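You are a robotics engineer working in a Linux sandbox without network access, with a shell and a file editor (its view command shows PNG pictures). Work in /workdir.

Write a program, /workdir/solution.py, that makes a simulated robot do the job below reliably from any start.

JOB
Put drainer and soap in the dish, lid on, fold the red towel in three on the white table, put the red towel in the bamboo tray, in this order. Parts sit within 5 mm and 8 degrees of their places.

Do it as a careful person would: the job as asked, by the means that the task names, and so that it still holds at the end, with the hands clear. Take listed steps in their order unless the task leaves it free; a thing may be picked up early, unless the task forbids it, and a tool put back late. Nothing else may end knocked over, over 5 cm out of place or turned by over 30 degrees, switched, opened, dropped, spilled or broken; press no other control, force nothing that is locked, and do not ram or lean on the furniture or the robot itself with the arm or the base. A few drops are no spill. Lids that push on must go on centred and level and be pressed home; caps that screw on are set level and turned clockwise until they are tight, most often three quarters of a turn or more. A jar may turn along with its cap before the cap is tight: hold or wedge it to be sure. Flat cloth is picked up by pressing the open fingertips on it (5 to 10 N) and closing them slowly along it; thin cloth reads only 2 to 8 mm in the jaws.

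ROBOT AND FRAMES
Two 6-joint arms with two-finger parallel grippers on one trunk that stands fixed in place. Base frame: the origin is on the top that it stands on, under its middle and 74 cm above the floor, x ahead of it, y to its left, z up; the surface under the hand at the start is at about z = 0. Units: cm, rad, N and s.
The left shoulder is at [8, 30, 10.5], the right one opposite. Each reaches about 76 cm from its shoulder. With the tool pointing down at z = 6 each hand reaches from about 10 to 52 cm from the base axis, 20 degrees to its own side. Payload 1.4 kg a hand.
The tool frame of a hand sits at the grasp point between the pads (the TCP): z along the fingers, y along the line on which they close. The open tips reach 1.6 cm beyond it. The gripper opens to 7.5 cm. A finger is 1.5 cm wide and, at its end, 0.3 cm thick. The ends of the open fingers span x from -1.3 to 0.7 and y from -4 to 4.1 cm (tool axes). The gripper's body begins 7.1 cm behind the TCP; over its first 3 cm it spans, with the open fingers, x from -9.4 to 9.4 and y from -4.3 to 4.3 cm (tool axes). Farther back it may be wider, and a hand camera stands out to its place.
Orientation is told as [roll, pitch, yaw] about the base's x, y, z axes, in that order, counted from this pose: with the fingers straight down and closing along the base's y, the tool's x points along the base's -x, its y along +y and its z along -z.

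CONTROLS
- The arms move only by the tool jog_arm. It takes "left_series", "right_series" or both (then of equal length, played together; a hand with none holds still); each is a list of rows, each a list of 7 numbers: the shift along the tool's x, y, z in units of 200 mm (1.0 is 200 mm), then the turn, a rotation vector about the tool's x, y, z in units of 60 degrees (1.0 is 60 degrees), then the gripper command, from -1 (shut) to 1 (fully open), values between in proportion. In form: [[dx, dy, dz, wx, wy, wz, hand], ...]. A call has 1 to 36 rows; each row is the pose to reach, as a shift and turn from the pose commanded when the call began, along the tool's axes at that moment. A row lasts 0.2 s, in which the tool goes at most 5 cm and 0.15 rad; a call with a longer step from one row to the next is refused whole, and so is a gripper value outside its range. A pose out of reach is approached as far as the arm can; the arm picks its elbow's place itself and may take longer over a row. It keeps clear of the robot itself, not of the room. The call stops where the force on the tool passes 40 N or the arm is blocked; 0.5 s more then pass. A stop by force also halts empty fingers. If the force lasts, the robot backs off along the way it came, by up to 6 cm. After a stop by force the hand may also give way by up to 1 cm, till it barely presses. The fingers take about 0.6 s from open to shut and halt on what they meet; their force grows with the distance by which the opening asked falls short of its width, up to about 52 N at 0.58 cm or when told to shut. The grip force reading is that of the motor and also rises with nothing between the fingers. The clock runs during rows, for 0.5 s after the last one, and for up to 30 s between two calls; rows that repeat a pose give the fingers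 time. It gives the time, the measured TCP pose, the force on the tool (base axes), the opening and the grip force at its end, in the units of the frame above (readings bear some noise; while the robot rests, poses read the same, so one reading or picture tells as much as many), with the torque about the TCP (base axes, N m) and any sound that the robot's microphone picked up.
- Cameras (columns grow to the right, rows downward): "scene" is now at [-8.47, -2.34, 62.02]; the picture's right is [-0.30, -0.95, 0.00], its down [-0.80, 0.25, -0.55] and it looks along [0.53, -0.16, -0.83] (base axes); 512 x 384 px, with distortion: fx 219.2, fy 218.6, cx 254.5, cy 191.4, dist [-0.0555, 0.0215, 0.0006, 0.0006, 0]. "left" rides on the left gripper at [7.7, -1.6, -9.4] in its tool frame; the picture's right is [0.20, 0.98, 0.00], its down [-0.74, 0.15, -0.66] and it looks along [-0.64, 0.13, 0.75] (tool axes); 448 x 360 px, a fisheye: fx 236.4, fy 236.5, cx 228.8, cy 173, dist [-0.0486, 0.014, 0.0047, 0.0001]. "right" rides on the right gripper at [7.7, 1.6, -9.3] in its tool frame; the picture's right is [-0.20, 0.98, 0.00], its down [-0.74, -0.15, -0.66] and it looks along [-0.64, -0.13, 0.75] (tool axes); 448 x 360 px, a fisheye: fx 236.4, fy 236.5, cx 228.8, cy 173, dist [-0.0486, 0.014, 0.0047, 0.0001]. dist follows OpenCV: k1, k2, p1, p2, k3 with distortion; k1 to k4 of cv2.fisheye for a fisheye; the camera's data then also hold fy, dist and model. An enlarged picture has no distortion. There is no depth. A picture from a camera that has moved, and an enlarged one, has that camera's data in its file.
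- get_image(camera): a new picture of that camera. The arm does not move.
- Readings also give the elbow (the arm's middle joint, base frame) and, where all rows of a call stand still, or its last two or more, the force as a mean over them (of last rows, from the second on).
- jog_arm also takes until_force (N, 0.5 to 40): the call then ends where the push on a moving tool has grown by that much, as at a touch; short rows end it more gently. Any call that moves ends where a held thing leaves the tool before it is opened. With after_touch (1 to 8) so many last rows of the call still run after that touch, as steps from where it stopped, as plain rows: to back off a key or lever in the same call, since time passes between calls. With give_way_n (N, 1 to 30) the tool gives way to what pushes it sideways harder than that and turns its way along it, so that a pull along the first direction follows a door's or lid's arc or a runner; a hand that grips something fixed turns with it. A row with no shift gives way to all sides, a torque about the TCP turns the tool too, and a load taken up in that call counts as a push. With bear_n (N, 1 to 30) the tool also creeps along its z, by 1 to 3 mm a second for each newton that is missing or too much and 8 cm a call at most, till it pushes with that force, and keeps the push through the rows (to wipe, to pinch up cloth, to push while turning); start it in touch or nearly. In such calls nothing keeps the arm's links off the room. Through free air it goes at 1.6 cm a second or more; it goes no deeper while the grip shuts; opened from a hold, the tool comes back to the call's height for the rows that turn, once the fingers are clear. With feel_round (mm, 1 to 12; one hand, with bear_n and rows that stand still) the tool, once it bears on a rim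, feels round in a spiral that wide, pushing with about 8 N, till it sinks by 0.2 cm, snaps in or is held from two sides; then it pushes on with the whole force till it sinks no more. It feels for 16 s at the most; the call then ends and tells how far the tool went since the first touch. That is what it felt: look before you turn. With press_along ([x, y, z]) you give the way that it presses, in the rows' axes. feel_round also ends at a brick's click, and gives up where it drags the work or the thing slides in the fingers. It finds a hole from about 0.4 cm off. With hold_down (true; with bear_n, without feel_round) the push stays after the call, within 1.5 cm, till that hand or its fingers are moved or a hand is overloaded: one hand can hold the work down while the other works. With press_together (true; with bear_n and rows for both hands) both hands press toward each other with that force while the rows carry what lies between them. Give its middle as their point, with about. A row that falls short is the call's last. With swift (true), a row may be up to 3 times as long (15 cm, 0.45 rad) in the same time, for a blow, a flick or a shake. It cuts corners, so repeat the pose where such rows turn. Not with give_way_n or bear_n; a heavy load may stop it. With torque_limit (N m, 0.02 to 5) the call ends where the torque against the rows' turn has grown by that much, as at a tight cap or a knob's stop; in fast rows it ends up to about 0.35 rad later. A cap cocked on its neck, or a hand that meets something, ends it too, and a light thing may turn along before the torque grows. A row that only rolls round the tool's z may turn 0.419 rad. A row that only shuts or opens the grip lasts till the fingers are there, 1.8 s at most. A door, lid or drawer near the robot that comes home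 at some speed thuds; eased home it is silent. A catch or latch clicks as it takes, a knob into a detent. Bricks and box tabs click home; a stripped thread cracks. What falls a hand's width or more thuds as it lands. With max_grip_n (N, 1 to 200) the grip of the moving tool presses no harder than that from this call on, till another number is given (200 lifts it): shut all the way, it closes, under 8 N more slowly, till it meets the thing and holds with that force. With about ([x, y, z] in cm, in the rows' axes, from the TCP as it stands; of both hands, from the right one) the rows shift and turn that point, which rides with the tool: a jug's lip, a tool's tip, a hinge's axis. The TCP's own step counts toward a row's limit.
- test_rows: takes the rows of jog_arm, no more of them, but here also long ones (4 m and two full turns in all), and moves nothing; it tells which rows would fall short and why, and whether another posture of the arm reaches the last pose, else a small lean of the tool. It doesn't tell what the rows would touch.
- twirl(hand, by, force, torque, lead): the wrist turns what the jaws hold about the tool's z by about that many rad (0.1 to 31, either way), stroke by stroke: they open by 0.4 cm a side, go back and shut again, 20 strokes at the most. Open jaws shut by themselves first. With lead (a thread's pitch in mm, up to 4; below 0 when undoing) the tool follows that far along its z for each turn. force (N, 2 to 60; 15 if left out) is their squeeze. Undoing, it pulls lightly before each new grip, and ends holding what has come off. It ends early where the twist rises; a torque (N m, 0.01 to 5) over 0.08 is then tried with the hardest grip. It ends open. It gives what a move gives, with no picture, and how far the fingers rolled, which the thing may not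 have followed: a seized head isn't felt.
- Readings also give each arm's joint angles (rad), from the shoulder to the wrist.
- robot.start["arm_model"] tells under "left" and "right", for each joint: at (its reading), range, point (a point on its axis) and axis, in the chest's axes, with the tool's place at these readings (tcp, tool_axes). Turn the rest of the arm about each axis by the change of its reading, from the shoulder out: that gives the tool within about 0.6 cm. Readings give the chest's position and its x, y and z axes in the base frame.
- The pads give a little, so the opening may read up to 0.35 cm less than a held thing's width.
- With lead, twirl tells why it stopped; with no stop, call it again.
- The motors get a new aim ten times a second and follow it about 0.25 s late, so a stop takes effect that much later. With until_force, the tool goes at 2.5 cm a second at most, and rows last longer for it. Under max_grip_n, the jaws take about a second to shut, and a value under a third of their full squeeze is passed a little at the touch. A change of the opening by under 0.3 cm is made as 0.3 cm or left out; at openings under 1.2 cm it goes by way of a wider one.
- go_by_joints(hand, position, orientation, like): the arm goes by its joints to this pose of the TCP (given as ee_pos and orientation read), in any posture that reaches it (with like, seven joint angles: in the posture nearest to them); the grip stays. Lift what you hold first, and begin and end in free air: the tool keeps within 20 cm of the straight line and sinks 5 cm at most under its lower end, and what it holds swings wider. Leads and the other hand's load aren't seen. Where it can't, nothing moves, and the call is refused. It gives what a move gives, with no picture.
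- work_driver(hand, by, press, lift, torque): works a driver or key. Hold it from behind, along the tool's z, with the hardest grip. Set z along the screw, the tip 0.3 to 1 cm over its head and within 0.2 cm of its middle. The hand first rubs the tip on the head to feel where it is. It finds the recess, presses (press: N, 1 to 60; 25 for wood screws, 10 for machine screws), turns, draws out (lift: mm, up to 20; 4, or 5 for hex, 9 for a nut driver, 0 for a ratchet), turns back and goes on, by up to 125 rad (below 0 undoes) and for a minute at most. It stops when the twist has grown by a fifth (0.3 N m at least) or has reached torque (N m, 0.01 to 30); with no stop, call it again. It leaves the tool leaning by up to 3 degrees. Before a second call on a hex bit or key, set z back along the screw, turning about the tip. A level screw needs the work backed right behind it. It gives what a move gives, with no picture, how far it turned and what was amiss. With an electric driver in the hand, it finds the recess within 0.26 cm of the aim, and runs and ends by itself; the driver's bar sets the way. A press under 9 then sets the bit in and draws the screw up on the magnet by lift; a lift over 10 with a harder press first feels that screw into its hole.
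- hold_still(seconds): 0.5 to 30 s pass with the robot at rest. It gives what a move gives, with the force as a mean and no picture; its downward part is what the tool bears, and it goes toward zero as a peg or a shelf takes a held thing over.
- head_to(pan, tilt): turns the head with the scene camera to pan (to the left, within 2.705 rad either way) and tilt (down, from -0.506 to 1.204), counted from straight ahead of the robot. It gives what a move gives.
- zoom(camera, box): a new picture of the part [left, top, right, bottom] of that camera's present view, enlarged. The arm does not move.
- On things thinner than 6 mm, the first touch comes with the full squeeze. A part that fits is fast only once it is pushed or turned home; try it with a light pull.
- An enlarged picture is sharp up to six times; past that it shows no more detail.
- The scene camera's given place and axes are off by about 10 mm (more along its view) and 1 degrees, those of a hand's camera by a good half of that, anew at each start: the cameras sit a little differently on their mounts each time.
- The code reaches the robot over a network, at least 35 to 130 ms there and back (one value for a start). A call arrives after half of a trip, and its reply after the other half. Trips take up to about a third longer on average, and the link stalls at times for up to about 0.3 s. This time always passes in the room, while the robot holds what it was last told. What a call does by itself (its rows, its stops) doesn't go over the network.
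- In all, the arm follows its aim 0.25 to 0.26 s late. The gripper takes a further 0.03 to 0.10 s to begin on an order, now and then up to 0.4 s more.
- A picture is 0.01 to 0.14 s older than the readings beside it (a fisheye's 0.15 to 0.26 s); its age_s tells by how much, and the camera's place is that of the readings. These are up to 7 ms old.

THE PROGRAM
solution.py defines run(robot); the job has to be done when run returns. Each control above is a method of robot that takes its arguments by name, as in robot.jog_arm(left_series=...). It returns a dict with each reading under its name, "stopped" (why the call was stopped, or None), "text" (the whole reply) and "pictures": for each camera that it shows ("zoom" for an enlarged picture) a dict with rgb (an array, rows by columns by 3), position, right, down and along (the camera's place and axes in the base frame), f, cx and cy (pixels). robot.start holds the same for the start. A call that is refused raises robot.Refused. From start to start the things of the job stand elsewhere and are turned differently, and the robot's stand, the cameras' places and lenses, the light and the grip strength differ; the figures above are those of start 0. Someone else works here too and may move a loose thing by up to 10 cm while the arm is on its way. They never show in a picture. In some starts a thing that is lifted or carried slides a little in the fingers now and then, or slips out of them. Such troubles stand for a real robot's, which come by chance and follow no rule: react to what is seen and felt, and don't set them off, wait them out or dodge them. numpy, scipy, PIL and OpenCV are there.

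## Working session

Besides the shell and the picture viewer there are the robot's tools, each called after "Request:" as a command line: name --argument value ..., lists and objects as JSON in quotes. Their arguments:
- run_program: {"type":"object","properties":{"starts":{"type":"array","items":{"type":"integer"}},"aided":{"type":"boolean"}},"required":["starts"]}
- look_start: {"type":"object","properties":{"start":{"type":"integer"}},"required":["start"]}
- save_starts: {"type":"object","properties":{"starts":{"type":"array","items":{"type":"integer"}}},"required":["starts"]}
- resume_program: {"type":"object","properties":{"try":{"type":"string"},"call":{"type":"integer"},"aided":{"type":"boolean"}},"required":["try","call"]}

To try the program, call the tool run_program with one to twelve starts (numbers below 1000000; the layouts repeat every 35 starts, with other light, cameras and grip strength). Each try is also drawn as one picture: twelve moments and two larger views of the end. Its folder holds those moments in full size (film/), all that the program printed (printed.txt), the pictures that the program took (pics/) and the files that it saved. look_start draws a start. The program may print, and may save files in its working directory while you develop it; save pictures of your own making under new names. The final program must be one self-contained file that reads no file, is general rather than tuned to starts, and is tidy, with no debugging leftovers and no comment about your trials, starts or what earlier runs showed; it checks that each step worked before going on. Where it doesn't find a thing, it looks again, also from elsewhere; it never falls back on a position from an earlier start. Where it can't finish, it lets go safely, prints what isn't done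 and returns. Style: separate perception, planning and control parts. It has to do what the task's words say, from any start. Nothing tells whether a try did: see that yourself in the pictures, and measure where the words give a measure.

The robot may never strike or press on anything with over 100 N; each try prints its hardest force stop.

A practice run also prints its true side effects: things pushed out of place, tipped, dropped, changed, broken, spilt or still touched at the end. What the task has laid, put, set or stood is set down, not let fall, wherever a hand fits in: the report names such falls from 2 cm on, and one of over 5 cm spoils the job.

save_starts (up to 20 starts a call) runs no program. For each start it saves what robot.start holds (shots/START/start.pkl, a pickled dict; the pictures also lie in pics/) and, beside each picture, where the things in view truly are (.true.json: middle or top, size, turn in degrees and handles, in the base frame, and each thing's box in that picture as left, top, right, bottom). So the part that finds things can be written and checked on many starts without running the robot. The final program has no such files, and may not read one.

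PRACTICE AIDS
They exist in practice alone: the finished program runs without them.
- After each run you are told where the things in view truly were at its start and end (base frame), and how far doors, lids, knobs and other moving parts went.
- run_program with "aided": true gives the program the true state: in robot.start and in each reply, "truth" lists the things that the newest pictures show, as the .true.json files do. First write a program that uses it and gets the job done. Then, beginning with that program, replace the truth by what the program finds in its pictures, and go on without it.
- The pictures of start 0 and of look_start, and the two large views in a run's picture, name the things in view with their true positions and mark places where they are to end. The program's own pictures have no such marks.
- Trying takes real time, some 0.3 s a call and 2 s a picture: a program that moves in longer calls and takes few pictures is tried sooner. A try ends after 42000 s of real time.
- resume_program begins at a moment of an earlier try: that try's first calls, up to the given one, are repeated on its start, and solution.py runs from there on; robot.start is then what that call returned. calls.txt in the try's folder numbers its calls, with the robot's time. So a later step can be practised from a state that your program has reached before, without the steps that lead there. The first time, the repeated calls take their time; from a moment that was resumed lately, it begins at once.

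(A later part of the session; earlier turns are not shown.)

View /workdir/dev/t.png

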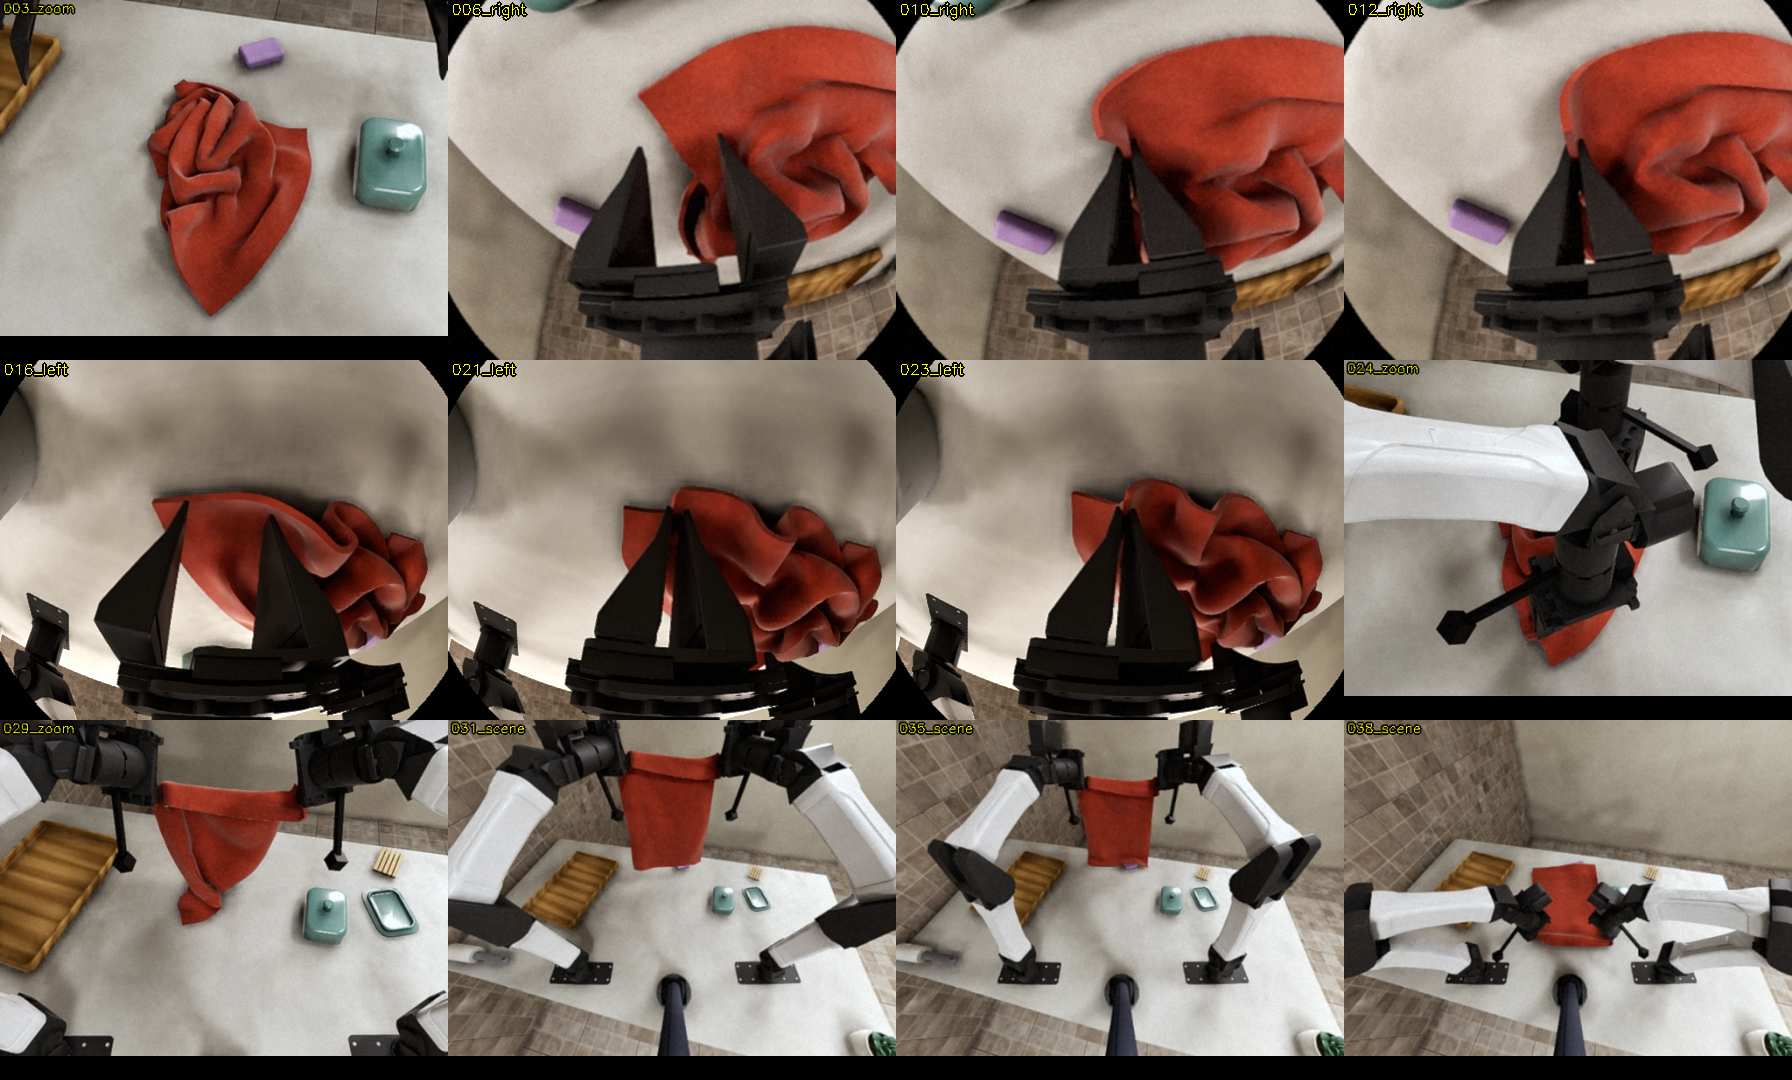

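```bash
cd /workdir && cat dev/t3.py | head -60; cat runs/007_start34/calls.txt | head -20; python3 - <<'E'
import pickle
st,log=pickle.load(open('runs/009_start22/log.pkl','rb'))
seen=set()
for n,name,kw,r,cmd in log:
    for l in r['text'].split('\n'):
        if not l.startswith(('left_','right_','chest','head','time')) and l[:30] not in seen:
            seen.add(l[:30]); print(n,name,l[:400])
E
```

```text
exec(open('/workdir/dev/k0.py').read())
import glob,re
D=[x for f in glob.glob('runs/010_*/col.pkl') for x in pickle.load(open(f,'rb'))]
def frames(h,q):
    p,R,(s,e,w0,w)=fk(h,q); A=rz(-SIDE[h]*q[0]); M=np.diag([1,SIDE[h],1.])
    return np.array([[6,30*SIDE[h],0],s,e,w0,p]),np.array([A@M,A@ry(q[1])@M,A@ry(q[1]+q[2]-BEND)@M,A@ry(q[1]+q[2]+q[3])@M,R@M])
SP=np.array([[0,0,0,2,6],[0,0,0,6,6],[0,2,0,10.5,6],[0,0,7,0,3],[0,0,-7,0,3],[1,0,0,7,4.5],[1,0,0,14,4],[1,0,0,21,4.5],[1,0,0,26.4,5],[2,-3,0,7,4],[2,-2,0,14,4],[2,-1,0,21,4],[3,0,0,0,4.5],[3,0,0,7,4.5],[3,-4,0,7,4.5],[4,-4.4,0,-14,4],
 [4,-6.5,2,-9,3.5],[4,-6.5,-2,-9,3.5],[4,-2,2,-9,3.5],[4,-2,-2,-9,3.5],[4,7.7,-1.6,-9.4,2.5],[4,0,3.5,0,1.5],[4,0,-3.5,0,1.5],[4,-2,4,-4.5,2],[4,-2,-4,-4.5,2]],float)
K=SP[:,0].astype(int); P=SP[:,1:4].copy(); r=SP[:,4].copy(); pole=np.array([3.,5.]); n=len(K)
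F=[];Y=[];DU=[]
for Q,t in D:
    if 'joint' in t: continue
    m=[int(x) for x in re.findall(r'\(row (\d+):',t)]; k=min(m)-1 if m else None
    for i,y in ([(23,0)] if k is None else [(k,1)]+([(k-1,0)] if k>0 else [])):
        F.append([frames(h,Q[h][i] if h in Q else np.array([0,0.1,1.25,1.2,np.pi/2,0])) for h in SIDE]); Y.append(y); DU.append(len(Q))
O=np.array([[f[0] for f in x] for x in F])[:,:,K].reshape(len(F),-1,3); RR=np.array([[f[1] for f in x] for x in F])[:,:,K].reshape(len(F),-1,3,3); Y=np.array(Y); DU=np.array(DU)
pairs=[(i,n+j) for i in range(n) for j in range(n) if K[i]>1 or K[j]>1]+[(o+i,o+j) for o in(0,n) for i in range(n) for j in range(n) if K[i]<=1 and K[j]>=3 and not(K[i]==1 and P[i,2]>18)]
I,J=np.array(pairs).T; mov=np.where(np.tile(K,2)>=2)[0]
th=np.r_[P.ravel(),r,3.]; th0=th.copy(); m1=m2=0
for it in range(500):
    P=th[:3*n].reshape(n,3); r=th[3*n:4*n]; r2=np.tile(r,2)
    X=O+np.einsum('nkab,kb->nka',RR,np.tile(P,(2,1)))
    if it%25==0:
        g=np.linalg.norm(X[:,I]-X[:,J],axis=2)-r2[I]-r2[J]; top=np.argsort(g,1)[:,:12]
    N=np.arange(len(X)); d=X[N[:,None],I[top]]-X[N[:,None],J[top]]; g=np.linalg.norm(d,axis=2)-r2[I[top]]-r2[J[top]]; k=g.argmin(1); gp=g[N,k]; i=I[top[N,k]]; j=J[top[N,k]]; u=d[N,k]; u/=np.linalg.norm(u,axis=1)[:,None]
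    g2=np.hypot(X[:,mov,0],X[:,mov,1])-r2[mov]-th[-1]; k2=mov[g2.argmin(1)]; gq=g2.min(1); isp=gq<gp
    gap=np.minimum(gp,gq); T=0.5; w=(Y-1/(1+np.exp(np.clip(gap/T,-30,30))))/T
    up=X[N,k2]*[1,1,0]; up/=np.linalg.norm(up,axis=1)[:,None]; i=np.where(isp,k2,i); u=np.where(isp[:,None],up,u)
    gP=np.zeros((n,3)); gr=np.zeros(n)
    np.add.at(gP,i%n,w[:,None]*np.einsum('nab,na->nb',RR[N,i],u)); np.add.at(gr,i%n,-w)
    w2=w*~isp; np.add.at(gP,j%n,-w2[:,None]*np.einsum('nab,na->nb',RR[N,j],u)); np.add.at(gr,j%n,-w2)
    G=np.r_[gP.ravel(),gr,-(w*isp).sum()]+1.0*(th-th0)
    m1=.9*m1+.1*G; m2=.99*m2+.01*G*G; th-=0.03*m1/(np.sqrt(m2)+1e-6)*(1-it/520)
print(np.c_[K,P,r].round(1).tolist(),th[-1])
for du in(1,2): print('hit',np.percentile(gap[(Y==1)&(DU==du)],[25,50,75,90,95,99]).round(1),'free',np.percentile(gap[(Y==0)&(DU==du)],[0.5,2,5,10,20]).round(1))
1 1.2 s head_to
2 1.3 s get_image
3 1.4 s zoom
4 2.6 s go_by_joints
5 3.8 s jog_arm
6 3.8 s get_image
7 5.6 s jog_arm
8 14.7 s jog_arm
9 14.8 s get_image
10 16.0 s jog_arm
11 16.1 s get_image
12 16.1 s zoom
13 17.7 s go_by_joints
14 18.8 s jog_arm
15 18.9 s get_image
16 20.5 s jog_arm
17 29.1 s jog_arm
18 29.1 s get_image
19 30.3 s jog_arm
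20 30.4 s get_image
2 get_image taken
3 jog_arm left joints allow a turn about the tool's z of: [0.349, -2.269]
3 jog_arm right joints allow a turn about the tool's z of: [0.0, -0.873]
11 jog_arm left hand out of reach, approached as far as the arm can: row 13 (row 13: the arm would meet the robot's body; short by 1.9 cm and 0.035 rad)
17 zoom 2.17 times; it has an f, cx and cy of its own
30 zoom 2.51 times; it has an f, cx and cy of its own
31 jog_arm right hand out of reach, approached as far as the arm can: row 4 (row 4: joint 4 at its end (1 is at the shoulder); short by 3.6 cm and 0.105 rad)
```

```bash
mkdir -p /workdir/dev/src && cd /workdir/dev/src && cat > 10_head.py <<'E'
"""Assemble the soap dish, fold the towel in three and lay it in the tray.

Lengths are in cm and angles in rad, in the robot's base frame. A pose is a pair (position, rotation matrix).
The file has five parts: geometry, control, perception, planning and the job itself.
"""
import itertools
from dataclasses import dataclass, field, replace

import cv2
import numpy as np
from scipy import ndimage
from scipy.optimize import least_squares
from scipy.spatial.transform import Rotation

HANDS = ("left", "right")
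SIDE = {"left": 1.0, "right": -1.0}
UP = np.array([0.0, 0.0, 1.0])


class Failed(Exception):
    """A step did not work out."""


E
cat > 20_geom.py <<'E'
# ======================================================================================================================
# Geometry and the model of the arms
# ======================================================================================================================

DOWN = np.diag([-1.0, 1.0, -1.0])
OPEN = 7.5
TIP = 1.6
SHOULDER_HEIGHT, SHOULDER_OUT = 10.48, 2.0
UPPER_ARM, FOREARM, WRIST, ELBOW_BEND = 26.4, 25.23, 7.4, 0.2403
WRIST_TO_TCP = np.array([4.41, 0.0, 16.63])
LIMITS = np.array([[-2.58, 3.02], [-1.536, 2.059], [0.5, 3.054], [-1.536, 1.536], [0.035, 3.107], [-2.059, 2.059]])
DEAD_BAND = np.array([0.006, 0.013, 0.010, 0.011, 0.002, 0.006])
PARKED = np.array([0.0, -0.5, 1.55, 0.9, np.pi / 2, 0.0])
POLE_RADIUS = 2.2

# Spheres that cover an arm: link (0 base, 1 upper arm, 2 forearm, 3 wrist, 4 tool), place in its frame, radius.
ARM_SPHERES = np.array([
    [0, 0, 0, 2, 6], [0, 0, 0, 6, 5.9], [0, 1.9, 0, 9.1, 5.9], [0, 0, 7, 0, 3], [0, 1.3, -7.7, 1.1, 4.7],
    [1, 0, 0, 5.5, 4.8], [1, 0, 0, 14, 3.6], [1, 0, 0, 21, 4.4], [1, 0, 0, 26.4, 5],
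    [2, -3, -1.5, 6, 4.3], [2, -2.1, 0.5, 12, 3], [2, -2, 0.5, 17, 2.8], [2, -1.8, 0.5, 22, 2.6],
    [3, -0.6, -1, -0.4, 3.5], [3, -0.6, -1, 5.6, 3], [3, -7.4, 0, 7.2, 3.1],
    [4, -4.4, 0, -14.3, 3.2], [4, -4.4, 0, -10, 3.2], [4, -8.4, 4, -8.5, 2], [4, -8.4, -4, -8.5, 2],
    [4, -0.8, 3.3, -8.3, 1.9], [4, -0.8, -3.3, -8.3, 1.9], [4, 3.5, -0.8, -10.5, 1.3], [4, 7.9, -1.7, -10.5, 2.2]])
LINK = ARM_SPHERES[:, 0].astype(int)
RADII = ARM_SPHERES[:, 4]
OWN_BODY = np.flatnonzero((LINK == 0) | ((LINK == 1) & (ARM_SPHERES[:, 3] < 18)))
OWN_HAND = np.flatnonzero(LINK >= 3)


def turn_about(axis, angle):
    """Rotation matrices about a base axis (0, 1, 2) for an angle or an array of them."""
    angle = np.asarray(angle, float)
    first, second = (axis + 1) % 3, (axis + 2) % 3
    out = np.zeros(angle.shape + (3, 3))
    out[..., axis, axis] = 1.0
    out[..., first, first] = out[..., second, second] = np.cos(angle)
    out[..., second, first] = np.sin(angle)
    out[..., first, second] = -np.sin(angle)
    return out


def rotation_vector(rot):
    return Rotation.from_matrix(rot).as_rotvec()


def rotation_matrix(vector):
    return Rotation.from_rotvec(vector).as_matrix()


def unit(vector):
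    return np.asarray(vector, float) / np.linalg.norm(vector, axis=-1, keepdims=True)


def heading(vector):
    return np.arctan2(vector[..., 1], vector[..., 0])


def direction(angle):
    return np.stack([np.cos(angle), np.sin(angle)], -1)


def normal(vector):
    """A plane vector turned left by a right angle."""
    return np.stack([-vector[..., 1], vector[..., 0]], -1)


def wrap(angle, period=2 * np.pi):
    return (angle + period / 2) % period - period / 2


def at_height(xy, z):
    xy = np.asarray(xy, float)[..., :2]
    return np.concatenate([xy, np.broadcast_to(z, xy.shape[:-1])[..., None]], -1)


def tool_axes(yaw, tilt=0.0, toward=None):
    """The fingers down and turned by yaw, then swung up by tilt so that they point to the heading `toward`."""
    toward = yaw if toward is None else toward
    return turn_about(2, toward) @ turn_about(1, -np.asarray(tilt)) @ turn_about(2, np.asarray(yaw) - toward) @ DOWN


def blend(first, second, share):
    """The pose that lies this share of the way from the first to the second."""
    turn = rotation_vector(first[1].T @ second[1])
    return first[0] + (second[0] - first[0]) * share, first[1] @ rotation_matrix(turn * share)


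def arm_base(hand):
    return np.array([6.0, 30.0 * SIDE[hand], 0.0])


def bearing(hand, point):
    return heading(np.asarray(point, float)[..., :2] - arm_base(hand)[:2])


def link_frames(hand, joints):
    """Origins and axes of the five links, the tool last, for one set of joint angles or an array of them."""
    q = np.moveaxis(np.asarray(joints, float), -1, 0)
    base = turn_about(2, -SIDE[hand] * q[0])
    upper = base @ turn_about(1, q[1])
    fore = base @ turn_about(1, q[1] + q[2] - ELBOW_BEND)
    wrist = base @ turn_about(1, q[1] + q[2] + q[3])
    tool = wrist @ turn_about(0, -SIDE[hand] * (q[4] - np.pi / 2)) @ turn_about(2, -SIDE[hand] * q[5])
    shoulder = arm_base(hand) + SHOULDER_HEIGHT * UP + SHOULDER_OUT * base[..., 0]
    elbow = shoulder + UPPER_ARM * upper[..., 2]
    hinge = elbow + FOREARM * fore[..., 2]
    tcp = hinge + WRIST * wrist[..., 2] + tool @ WRIST_TO_TCP
    origins = np.stack([np.broadcast_to(arm_base(hand), tcp.shape), shoulder, elbow, hinge, tcp], -2)
    return origins, np.stack([base, upper, fore, wrist, tool], -3)


def forward(hand, joints):
    origins, axes = link_frames(hand, joints)
    return origins[..., 4, :], axes[..., 4, :, :]


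def inverse(hand, position, rot):
    """Joint angles (elbow up) for one pose or an array of them; NaN where the arm is too short."""
    wrist = position - rot @ WRIST_TO_TCP - arm_base(hand) - SHOULDER_HEIGHT * UP
    azimuth = heading(wrist)
    local = turn_about(2, -azimuth) @ rot
    pitch = np.arctan2(local[..., 0, 2], local[..., 2, 2]) % (2 * np.pi)
    sideways = -np.arcsin(np.clip(local[..., 1, 2], -1, 1))
    roll = np.arctan2(local[..., 1, 0], local[..., 1, 1])
    out = np.hypot(wrist[..., 0], wrist[..., 1]) - SHOULDER_OUT - WRIST * np.sin(pitch)
    up = wrist[..., 2] - WRIST * np.cos(pitch)
    cosine = (out ** 2 + up ** 2 - UPPER_ARM ** 2 - FOREARM ** 2) / (2 * UPPER_ARM * FOREARM)
    cosine = np.where(np.abs(cosine) <= 1, cosine, np.nan)
    elbow = np.arccos(cosine)
    shoulder = np.arctan2(out, up) - np.arctan2(FOREARM * np.sin(elbow), UPPER_ARM + FOREARM * cosine)
    return np.stack([-SIDE[hand] * azimuth, shoulder, elbow + ELBOW_BEND, pitch - shoulder - elbow - ELBOW_BEND,
                     np.pi / 2 - SIDE[hand] * sideways, -SIDE[hand] * roll], -1)


def joint_room(joints):
    """How far the joints are from their nearest end; negative where the pose is out of reach."""
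    return np.nan_to_num(np.minimum(joints - LIMITS[:, 0], LIMITS[:, 1] - joints).min(-1), nan=-1.0)


def arm_spheres(hand, joints, opening=0.0):
    """Centres and radii of spheres that cover the arm; the last eight are the fingers, the very last two their tips."""
    origins, axes = link_frames(hand, np.nan_to_num(joints))
    half = opening / 2
    fingers = np.array([[x, side * (half + y), z, radius] for x, y, z, radius in
                        ((-2.6, 1.0, -5.5, 1.7), (-1.5, 0.7, -3.0, 1.3), (-0.7, 0.4, -0.8, 1.0), (-0.3, 0.1, 0.9, 0.7))
                        for side in (-1, 1)])
    places = np.vstack([ARM_SPHERES[:, 1:4] * [1, SIDE[hand], 1], fingers[:, :3]])
    links = np.append(LINK, [4] * len(fingers))
    centres = origins[..., links, :] + np.einsum("...kab,kb->...ka", axes[..., links, :, :], places)
    return centres, np.append(RADII, fingers[:, 3])


def sphere_gap(first, second):
    distance = np.linalg.norm(first[0][..., :, None, :] - second[0][..., None, :, :], axis=-1)
    return (distance - first[1][:, None] - second[1]).min((-1, -2))


def own_gap(spheres):
    """The least gap between an arm's hand and its own base, and between the arm and the camera pole."""
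    centres, radii = spheres
    hand = np.append(OWN_HAND, np.arange(len(RADII), len(radii)))
    to_base = sphere_gap((centres[..., hand, :], radii[hand]), (centres[..., OWN_BODY, :], radii[OWN_BODY]))
    pole = np.where(centres[..., 2] - radii < 4, 5.0, POLE_RADIUS)
    return np.minimum(to_base, (np.hypot(centres[..., 0], centres[..., 1]) - radii - pole).min(-1))


E
cat > 30_control.py <<'E'
# ======================================================================================================================
# Control
# ======================================================================================================================

class Arms:
    """Moves the arms along paths of poses and keeps track of the pose and opening that each one was last told."""

    ROWS, ROW_SHIFT, ROW_TURN = 36, 4.9, 0.147

    def __init__(self, robot):
        self.robot = robot
        self.reading = robot.start
        self.aim = {hand: self.pose(hand) for hand in HANDS}
        self.opening = {hand: OPEN if self.width(hand) > 1 else 0.0 for hand in HANDS}

    def pose(self, hand):
        turned = Rotation.from_euler("xyz", self.reading[f"{hand}_orientation"]).as_matrix()
        return np.array(self.reading[f"{hand}_ee_pos"], float), turned @ DOWN

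    def joints(self, hand):
        return np.delete(self.reading[f"{hand}_joint angles"], 2)

    def width(self, hand):
        return self.reading[f"{hand}_width"]

    def call(self, control, **arguments):
        reply = getattr(self.robot, control)(**arguments)
        if "left_ee_pos" in reply:
            self.reading = reply
        return reply

    def steps(self, paths, shift, turn):
        """Cuts paths of equal length into rows that both hands can play together."""
        rows = {hand: [] for hand in paths}
        last = {hand: (*self.aim[hand], self.opening[hand]) for hand in paths}
        for points in zip(*paths.values()):
            goals = {hand: (np.asarray(p[0], float), p[1], p[2] if len(p) > 2 else last[hand][2])
                     for hand, p in zip(paths, points)}
            count = max(max(np.linalg.norm(goal[0] - last[hand][0]) / shift,
                            np.linalg.norm(rotation_vector(last[hand][1].T @ goal[1])) / turn, 1)
                        for hand, goal in goals.items())
            count = int(np.ceil(count))
            for hand, goal in goals.items():
                rows[hand] += [(*blend(last[hand], goal, (k + 1) / count), goal[2]) for k in range(count)]
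            last = goals
        return rows

    def follow(self, paths, shift=ROW_SHIFT, turn=ROW_TURN, **options):
        """Plays paths of (position, rotation[, opening]); tells whether they were played to the end."""
        rows = self.steps(paths, shift, turn)
        for first in range(0, len(next(iter(rows.values()))), self.ROWS):
            chunk = {hand: series[first:first + self.ROWS] for hand, series in rows.items()}
            before = {hand: self.joints(hand) for hand in chunk}
            series = {f"{hand}_series": [self.encode(hand, *row) for row in chunk[hand]] for hand in chunk}
            reply = self.call("jog_arm", **series, **options)
            cut_short = bool(reply["stopped"]) or "out of reach" in reply["text"]
            for hand in chunk:
                if not cut_short:
                    self.aim[hand], self.opening[hand] = chunk[hand][-1][:2], chunk[hand][-1][2]
                elif "on the row's line" in (reply["stopped"] or ""):
                    self.rest_on_path(hand, [(*self.aim[hand], self.opening[hand])] + chunk[hand])
                else:
                    self.opening[hand] = chunk[hand][0][2]
                    self.resync(hand, before[hand])
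            if cut_short:
                return False
        return True

    def encode(self, hand, position, rot, opening):
        start, axes = self.aim[hand]
        row = [*(axes.T @ (position - start) / 20), *(rotation_vector(axes.T @ rot) / (np.pi / 3)),
               np.clip(2 * opening / OPEN - 1, -1, 1)]
        return [float(value) for value in row]

    def rest_on_path(self, hand, rows):
        """After a touch the command lies on the path, as far along as the tool got."""
        points = [(*blend(a, b, share), b[2]) for a, b in zip(rows, rows[1:]) for share in np.linspace(0, 1, 8)]
        nearest = min(points, key=lambda point: np.linalg.norm(point[0] - self.pose(hand)[0]))
        self.aim[hand], self.opening[hand] = nearest[:2], nearest[2]

    def resync(self, hand, earlier_joints):
        """Works out the command from the readings: a joint trails it by its friction, the way that it last moved."""
        joints = self.joints(hand)
        self.aim[hand] = forward(hand, joints + DEAD_BAND * np.clip((joints - earlier_joints) / 0.01, -1, 1))

    def go(self, goals, **options):
        return self.follow({hand: [goal] for hand, goal in goals.items()}, **options)

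    def shift(self, hand, by, **options):
        return self.go({hand: (self.aim[hand][0] + by, self.aim[hand][1])}, **options)

    def set_jaws(self, hands, opening, **options):
        return self.go({hand: (*self.aim[hand], opening) for hand in hands}, **options)

    def overshoot(self, hand, pose):
        """The command that brings the readings to this pose in spite of the joints' friction."""
        joints = inverse(hand, np.asarray(pose[0], float), pose[1])
        if joint_room(joints) < 0:
            raise Failed(f"the {hand} hand cannot reach its aim")
        return (*forward(hand, joints + DEAD_BAND * np.clip((joints - self.joints(hand)) / 0.004, -1, 1)), *pose[2:])

    def settle(self, goals, shift=2.0, **options):
        """A short, straight move that ends with the readings, rather than the command, at the goals."""
        return self.go({hand: self.overshoot(hand, goal) for hand, goal in goals.items()}, shift=shift, **options)


E
cat > ../spy.py <<'E'
import os, pickle, time
class Spy:
    """dev only: logs every call."""
    def __init__(s, robot):
        s._r = robot; s.start = robot.start; s.Refused = robot.Refused; s.log = []; s.last = robot.start; s.t0 = time.time(); s.t = robot.start['time']
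        s.out = open('out.txt', 'w'); s.truths = {t['name']: t for t in robot.start.get('truth', [])}
        global SPY; SPY = s
    def __getattr__(s, name):
        f = getattr(s._r, name)
        def g(**kw):
            r = f(**kw); s.last = r; s.t = r.get('time', s.t)
            for t in r.get('truth', []): s.truths[t['name']] = t
            s.log.append((len(s.log) + 1, name, kw, r))
            odd = [l for l in r['text'].split('\n') if 'out of reach' in l]
            if r.get('stopped') or odd: note('!', name, (r.get('stopped') or '')[:110], odd or '')
            return r
        return g
    def save(s): pickle.dump((s.start, s.log), open('log.pkl', 'wb'))
    def truth(s, key): return next((t for n, t in s.truths.items() if key in n), None)
SPY = None
def _fmt(a):
    if isinstance(a, np.ndarray): return str(np.round(a, 2).tolist()).replace(' ', '')
    if isinstance(a, (float, np.floating)): return '%.2f' % a
    if isinstance(a, dict): return '{' + ','.join(f'{k}:{_fmt(v)}' for k, v in a.items()) + '}'
    if isinstance(a, (list, tuple)): return '[' + ','.join(_fmt(v) for v in a) + ']'
    return str(a)
def note(*a):
    if SPY is None: print(*map(_fmt, a)); return
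    print(len(SPY.log), '%.0fs/%.0f' % (SPY.t, time.time() - SPY.t0), *map(_fmt, a), file=SPY.out, flush=True)
def start_number(): return int(os.getcwd().split('start')[-1].split('_')[0])
E
cd /workdir && cat > /tmp/a.py <<'E'
exec(''.join(open(f'/workdir/dev/src/{f}').read() for f in ('10_head.py','20_geom.py')))
import pickle,glob,re
D=[x for f in glob.glob('runs/010_*/col.pkl') for x in pickle.load(open(f,'rb'))]
G=[]
for Q,t in D:
    if 'joint' in t: continue
    m=[int(x) for x in re.findall(r'\(row (\d+):',t)]; k=min(m)-1 if m else None
    for i,y in ([(23,0)] if k is None else [(k,1)]+([(k-1,0)] if k>0 else [])):
        S=[arm_spheres(h,Q[h][i] if h in Q else np.array([0,0.1,1.25,1.2,np.pi/2,0]),7.5) for h in HANDS]
        G.append((y,len(Q),min(own_gap(S[0]),own_gap(S[1]),sphere_gap(*S))))
G=np.array(G)
for du in(1,2): print('hit',np.percentile(G[(G[:,0]==1)&(G[:,1]==du),2],[25,50,75,90,95,99]).round(1),'free',np.percentile(G[(G[:,0]==0)&(G[:,1]==du),2],[0.5,2,5,10,20]).round(1))
q=np.random.uniform(LIMITS[:,0],LIMITS[:,1],(5,6))*.5+np.array([0,.3,.6,.3,.8,0]); print(np.abs(inverse('left',*forward('left',q))-q).max(1))
E
python3 /tmp/a.py
```

```text
hit [-1.5 -0.9 -0.2  0.6  0.9  1.5] free [-3.5 -2.2 -1.2 -0.5  0.3]
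hit [-1.5 -0.7  0.1  0.6  0.9  2.1] free [-3.2 -2.4 -1.5 -0.7  0.3]
[2.77555756e-16 4.44089210e-16 6.66133815e-16 4.44089210e-16
 2.22044605e-16]
```

```bash
cd /workdir
cat > dev/src/50_plan.py <<'E'
# ======================================================================================================================
# Planning
# ======================================================================================================================

def swings(hand, point, rot):
    """Orientations near the wanted one: turned about the vertical, then leant along and across the arm."""
    spin, lean, cant = [grid.ravel() for grid in np.meshgrid(np.arange(-1.5, 1.6, 0.25), np.arange(-0.48, 1.7, 0.12),
                                                             [-0.4, 0.0, 0.4])]
    arm = turn_about(2, bearing(hand, point))
    return arm @ turn_about(1, -lean) @ turn_about(0, cant) @ arm.T @ turn_about(2, spin) @ rot


def steer(hand, start, points, wanted, weights):
    """Orientations along a path that keep the arm in reach and clear, turn smoothly and stay near the wanted ones."""
    def apart(first, second):
        return 2 * np.arccos(np.clip(np.abs(first @ second.T), 0, 1))

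    layers, last, total = [], Rotation.from_matrix(start).as_quat()[None], np.zeros(1)
    for point, rot, weight in zip(points, wanted, weights):
        options = swings(hand, point, rot)
        joints = inverse(hand, point, options)
        keep = joint_room(joints) > 0.06
        options, spheres = options[keep], arm_spheres(hand, joints[keep])
        keep = (own_gap(spheres) > 1.5) & ((spheres[0][:, 9:-4, 2] - spheres[1][9:-4]).min(-1) > 1.0)
        if not keep.any():
            return None
        quats = Rotation.from_matrix(options[keep]).as_quat()
        through = total + apart(quats, last) ** 2
        total = through.min(1) + weight * apart(quats, Rotation.from_matrix(rot).as_quat()[None])[:, 0] ** 2
        layers.append((options[keep], through.argmin(1)))
        last = quats
    pick, chosen = total.argmin(), []
    for options, came_from in reversed(layers):
        chosen.append(options[pick])
        pick = came_from[pick]
    return list(zip(points, reversed(chosen)))


def resample(corners, counts):
    """Points along a polyline, so many to each leg; the first corner is left out."""
    corners = np.array(corners, float)
    return np.concatenate([np.linspace(a, b, n + 1)[1:] for a, b, n in zip(corners, corners[1:], counts)])


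E
cat > dev/mk.sh <<'E'
#!/bin/bash
cd /workdir; cat dev/src/*.py dev/spy.py $(for x in "$@"; do echo dev/exp/$x.py; done) > solution.py && python3 -m py_compile solution.py
E
chmod +x dev/mk.sh
cat > dev/exp/c2.py <<'E'
def look(robot,tag,X=(35,3,0),w=200):
    v=robot.get_image(camera='scene')['pictures']['scene'] if not hasattr(look,'v') else look.v; look.v=v
    d=np.array(X)-v['position']; cx=v['cx']+v['f']*(d@v['right'])/(d@v['along']); cy=v['cy']+v['f']*(d@v['down'])/(d@v['along'])
    r=robot.zoom(camera='scene',box=[float(cx-w/2),float(cy-w*3/8),float(cx+w/2),float(cy+w*3/8)])
    cv2.imwrite(f'{len(robot.log):03d}_{tag}.png',r['pictures']['zoom']['rgb'][...,::-1]); return corners(robot,tag)
def hcam(robot,h,tag):
    r=robot.get_image(camera=h); cv2.imwrite(f'{len(robot.log):03d}_{tag}_{h}.png',r['pictures'][h]['rgb'][...,::-1])
def corners(robot,tag):
    t=robot.truth('towel'); note(tag,t['own_corners'],t['lies_open'],t['top_z']); return np.array(t['own_corners'])
def state(a,h,tag): note(tag,h,a.pose(h)[0],'err',a.pose(h)[0]-a.aim[h][0],'F',a.reading[h+'_wrist_force'],'w',a.width(h),a.reading[h+'_gripper_force'])
def pinch_pose(h,xy,close,prefer):
    best=None
    for yaw in (close+np.pi/2,close-np.pi/2):
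        for t in np.arange(-0.9,0.91,0.05):
            R=tool_axes(yaw,t); q=inverse(h,np.array([[*xy,0.5],[*xy,5]]),R[None].repeat(2,0))
            if joint_room(q).min()>0.06 and own_gap(arm_spheres(h,q,4.5)).min()>1.5:
                cost=abs(t)+0.3*abs(wrap(yaw-prefer))
                if best is None or cost<best[0]: best=(cost,R,yaw,t)
    return best[1:]
def carry(a,pts,Rend,wend=3.,opening=None,**kw):
    paths={}
    for h,P in pts.items():
        R0=a.aim[h][1]; n=len(P); W=[blend((P[0],R0),(P[0],Rend[h]),(k+1)/n)[1] for k in range(n)]
        paths[h]=steer(h,R0,P,W,[0.03]*(n-1)+[wend])
        if paths[h] is None: raise Failed(f'no path {h} {P.round(0).tolist()}')
        if opening is not None: paths[h]=[(*p,opening) for p in paths[h]]
    return a.follow(paths,**kw)
def pinch(robot,a,spec,w=4.5,zs=3.4,bear=7,slow=True,tag='pinch'):
    Rs={}
    for h,(xy,close) in spec.items():
        Rs[h],yaw,t=pinch_pose(h,xy,close,-SIDE[h]*0.3); note(h,'pinch',xy,'yaw',yaw,'tilt',t)
    carry(a,{h:resample([a.aim[h][0],[*spec[h][0],8.5]],[8]) for h in spec},Rs,opening=w)
    a.settle({h:(at_height(spec[h][0],zs),Rs[h]) for h in spec})
    rows=lambda h:[(*a.aim[h],w)]*10+([(*a.aim[h],w*0.66),(*a.aim[h],w*0.33)] if slow else [])+[(*a.aim[h],0)]*2
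    a.follow({h:rows(h) for h in spec},bear_n=bear,max_grip_n=60)
    q0={h:a.joints(h) for h in spec}
    for h in spec: state(a,h,'shut'); a.aim[h]=(a.pose(h)[0]-[0,0,1.5],a.aim[h][1])
    carry(a,{h:resample([a.aim[h][0],a.aim[h][0]+[0,0,5.5]],[2]) for h in spec},Rs)
    for h in spec: a.resync(h,q0[h]); state(a,h,'lift'); hcam(robot,h,tag)
    return Rs
def variant(v,C,a,b):
    d=unit(a+b)
    return [(C+1.5*a+1.55*b,heading(b)),(C+1.5*a+2.7*b,heading(b)),(C+1.55*a+1.5*b,heading(a)),(C+2.25*d,heading(d)),(C+2.5*d,heading(a-b)),(C+1.2*a+0.9*b,heading(b))][v]
def park(a,hs=HANDS):
    a.follow({h:[forward(h,q) for q in np.linspace(inverse(h,*a.aim[h]),[0.,0.0,1.5,1.0,np.pi/2,0],8)[1:]] for h in hs})
def release(robot,a,hs,away,tag,w=3.):
    a.set_jaws(hs,w)
    for h in hs: hcam(robot,h,tag)
    carry(a,{h:resample([a.aim[h][0],a.aim[h][0]+at_height(away,3),a.aim[h][0]+at_height(away,9)],[1,2]) for h in hs},{h:a.aim[h][1] for h in hs},wend=0.03)
    park(a,hs)
def two(yc,half,xz,counts,a): return {h:resample([a.aim[h][0]]+[[x,yc+SIDE[h]*half,z] for x,z in xz],counts) for h in HANDS}
def flatten(robot,a,yc):
    C=corners(robot,'start')[:,:2]
    e=unit(C[2]-C[3]); n=normal(e); n*=np.sign(n[1])
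    d3=unit(e+n*0.75); d2=unit(-e+n*0.75)
    pinch(robot,a,{'right':(C[3]+2.5*d3,heading(d3)+1.2),'left':(C[2]+2.5*d2,heading(d2))},zs=3.8,tag='p0')
    carry(a,two(yc,13,[(40,22),(58,49)],[8,8],a),{h:tool_axes(-SIDE[h]*0.5,1.5,-SIDE[h]*0.3) for h in HANDS},wend=0.1,shift=4)
    look(robot,'hang0',(58,yc,27),260)
    carry(a,two(yc,13,[(48,42),(19,13),(19,3)],[3,9,3],a),{h:tool_axes(-SIDE[h]*1.0,0.2) for h in HANDS},wend=0.1,shift=4)
    release(robot,a,HANDS,np.array([0.,0]),'r0')
    return look(robot,'flat0')
E
cat > dev/exp/e6.py <<'E'
def run(robot):
    robot=Spy(robot); a=Arms(robot); v=start_number()//35%6; note('variant',v); yc=3.
    w=3.0 if v==5 else 4.5
    try:
        a.call('head_to',pan=0,tilt=1.0); look(robot,'start')
        C=flatten(robot,a,yc)[:,:2]
        A=sorted(C[:2],key=lambda p:-p[1]); e=unit(A[1]-A[0]); b=normal(e); b*=-np.sign(b[0])
        spec={'left':variant(v,A[0],e,b),'right':variant(v,A[1],-e,b)}; half=np.linalg.norm(spec['left'][0]-spec['right'][0])/2
        Rs=pinch(robot,a,spec,w=w,tag='p1')
        carry(a,two(yc,half,[(50,20),(58,49)],[4,8],a),{h:tool_axes(0,1.5,0)@DOWN@Rs[h]  if 0 else turn_about(1,-1.5)@Rs[h] for h in HANDS},wend=0.1,shift=4)
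        look(robot,'hang1',(58,yc,27),260)
        carry(a,two(yc,half,[(48,42),(20,14)],[3,9],a),Rs,wend=0.1,shift=4)
        C=look(robot,'laid1'); far=C[2:,0].mean()
        carry(a,two(yc,half,[(25,13),(far-22,9),(far-17.5,2.8)],[2,2,3],a),{h:turn_about(1,-0.4)@Rs[h] for h in HANDS},shift=3)
        for h in HANDS: state(a,h,'down')
        release(robot,a,HANDS,np.array([1.5,0]),'r1')
        C=look(robot,'fold1',w=150)[:,:2]
        A=sorted(C[2:],key=lambda p:-p[1]); e=unit(A[1]-A[0]); b=normal(e); b*=-np.sign(b[0])
        spec={'left':variant(v,A[0],e,b),'right':variant(v,A[1],-e,b)}
        Rs=pinch(robot,a,spec,w=w,tag='p2')
        P={}
        for h in HANDS:
            ln=14.7-(spec[h][0]-np.mean(A,0))@b; ctr=spec[h][0]+b*ln
            P[h]=np.array([[*(ctr-b*ln*np.cos(t)),3.0+ln*0.8*np.sin(t)] for t in np.linspace(0.6,np.pi,10)])
        carry(a,P,{h:turn_about(1,0.3)@Rs[h] for h in HANDS},shift=3)
        for h in HANDS: state(a,h,'down')
        release(robot,a,HANDS,1.5*b,'r2')
        C=look(robot,'fold2',w=130)[:,:2]
    except Failed as e: note('FAILED',e)
    finally: robot.save()
E
cat > dev/fake.py <<'E'
"""kinematic stand-in for the robot, to catch slips in the code before a real try"""
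import pickle,sys,os,numpy as np,copy,time
src=open('/workdir/solution.py').read(); G={'__name__':'sol'}; exec(compile(src,'solution.py','exec'),G); globals().update({k:v for k,v in G.items() if not k.startswith('__')})
import json
class Fake:
    class Refused(Exception): pass
    def __init__(s,n):
        s.start=pickle.load(open(f'/workdir/shots/{n}/start.pkl','rb')); s.start['truth']=json.load(open(f'/workdir/shots/{n}/pics/000_scene.true.json'))['things']; s.r=dict(s.start); s.r['stopped']=None; s.r['text']=''
    def pose(s,h): return np.array(s.r[h+'_ee_pos']),Rotation.from_euler('xyz',s.r[h+'_orientation']).as_matrix()@DOWN
    def jog_arm(s,**kw):
        s.r=dict(s.r); n=0; Q={}
        for h in HANDS:
            rows=kw.get(h+'_series')
            if not rows: continue
            p0,R0=s.pose(h); assert len(rows)<=36; n=len(rows); Q[h]=[]; last=np.zeros(7)
            for k,row in enumerate(np.array(rows)):
                assert np.linalg.norm(row[:3]-last[:3])*20<5.001; last=row
                p=p0+R0@row[:3]*20; R=R0@rotation_matrix(row[3:6]*np.pi/3); q=inverse(h,p,R); Q[h].append(q)
                if joint_room(q)<-0.03: print('SHORT',h,k,p.round(1),q.round(2))
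            if 'bear_n' in kw: p=at_height(p,0.7)
            s.r[h+'_ee_pos']=p.tolist(); s.r[h+'_orientation']=Rotation.from_matrix(R@DOWN).as_euler('xyz').tolist(); s.r[h+'_joint angles']=np.insert(inverse(h,p,R),2,0).tolist(); s.r[h+'_width']=max((row[6]+1)*3.75,0.4)
        S=[arm_spheres(h,np.array(Q.get(h,[np.delete(s.r[h+'_joint angles'],2)]*n))) for h in HANDS]; g=[sphere_gap(*S).min(),own_gap(S[0]).min(),own_gap(S[1]).min()]
        if min(g)<1: print('GAP',np.round(g,1),'at',s.r['time'])
        s.r['time']+=0.2*n+0.5; return s.r
    def head_to(s,**kw): return s.r
    def get_image(s,camera): return dict(pictures={camera:s.start['pictures'][camera]},text='',stopped=None)
    def zoom(s,camera,box): return dict(pictures={'zoom':s.start['pictures'][camera]},text='',stopped=None)
if __name__=='__main__':
    n=int(sys.argv[1]); d=f'/tmp/fake_start{n}'; os.makedirs(d,exist_ok=True); os.chdir(d); f=Fake(n%35)
    if len(sys.argv)>2: exec(sys.argv[2])
    G['run'](f); print(open('out.txt').read())
E
dev/mk.sh c2 e6 && python3 dev/fake.py 22 "
old=G['look']
def look(robot,tag,*a,**k):
    return np.array([[52,-12,.3],[52,18,.3],[52,18,.3],[52,-12,.3]]) if tag!='start' else None
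G['look']=look" | cut -c1-170
```

```text
0 0s/0 variant 0
1 0s/0 start [[49.10,10.40,0.30],[33.40,8.90,0.40],[17.20,-0.20,3.10],[43.80,-9.50,0.30]] 0.32 6.10
1 0s/0 right pinch [42.41,-7.42] yaw 1.79 tilt 0.00
1 0s/0 left pinch [19.58,0.56] yaw -1.26 tilt 0.00
4 8s/0 shut right [42.37,-7.45,0.7] err [0.0,0.0,-2.62] F [0.50,0.20,0.40] w 0.40 0.00
4 8s/0 shut left [19.53,0.68,0.7] err [0.0,-0.0,-2.46] F [-0.30,-0.30,-0.30] w 0.40 0.10
5 9s/0 lift right [42.37,-7.45,6.2] err [-0.02,-0.02,-0.78] F [0.50,0.20,0.40] w 0.40 0.00
6 9s/0 lift left [19.53,0.68,6.2] err [-0.03,0.07,-0.65] F [-0.30,-0.30,-0.30] w 0.40 0.10
14 26s/0 left pinch [50.45,16.5] yaw -1.57 tilt 0.00
14 26s/0 right pinch [50.45,-10.5] yaw -4.71 tilt 0.15
17 34s/0 shut left [50.38,16.89,0.7] err [-0.05,0.11,-2.37] F [-0.30,-0.30,-0.30] w 0.40 0.10
17 34s/0 shut right [50.32,-10.73,0.7] err [-0.06,-0.04,-2.34] F [0.50,0.20,0.40] w 0.40 0.00
18 35s/0 lift left [50.41,16.83,6.2] err [0.05,0.02,-0.51] F [-0.30,-0.30,-0.30] w 0.40 0.10
19 35s/0 lift right [50.38,-10.69,6.2] err [0.14,0.04,0.36] F [0.50,0.20,0.40] w 0.40 0.00
23 45s/1 down left [34.53,16.53,2.36] err [0.03,0.03,-0.44] F [-0.30,-0.30,-0.30] w 0.40 0.10
23 45s/1 down right [34.68,-10.42,2.96] err [0.18,0.08,0.16] F [0.50,0.20,0.40] w 0.40 0.00
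28 51s/1 left pinch [50.45,16.5] yaw -1.57 tilt 0.00
28 51s/1 right pinch [50.45,-10.5] yaw -4.71 tilt 0.15
31 59s/1 shut left [50.43,16.73,0.7] err [0.04,0.03,-2.37] F [-0.30,-0.30,-0.30] w 0.40 0.10
31 59s/1 shut right [50.52,-10.53,0.7] err [0.18,0.06,-2.34] F [0.50,0.20,0.40] w 0.40 0.00
32 60s/1 lift left [50.45,16.72,6.2] err [0.04,-0.0,-0.56] F [-0.30,-0.30,-0.30] w 0.40 0.10
33 60s/1 lift right [50.45,-10.57,6.2] err [0.13,0.05,0.36] F [0.50,0.20,0.40] w 0.40 0.00
35 64s/1 down left [24.17,16.49,2.59] err [0.02,-0.01,-0.41] F [-0.30,-0.30,-0.30] w 0.40 0.10
35 64s/1 down right [24.32,-10.44,3.03] err [0.17,0.06,0.03] F [0.50,0.20,0.40] w 0.40 0.00
```

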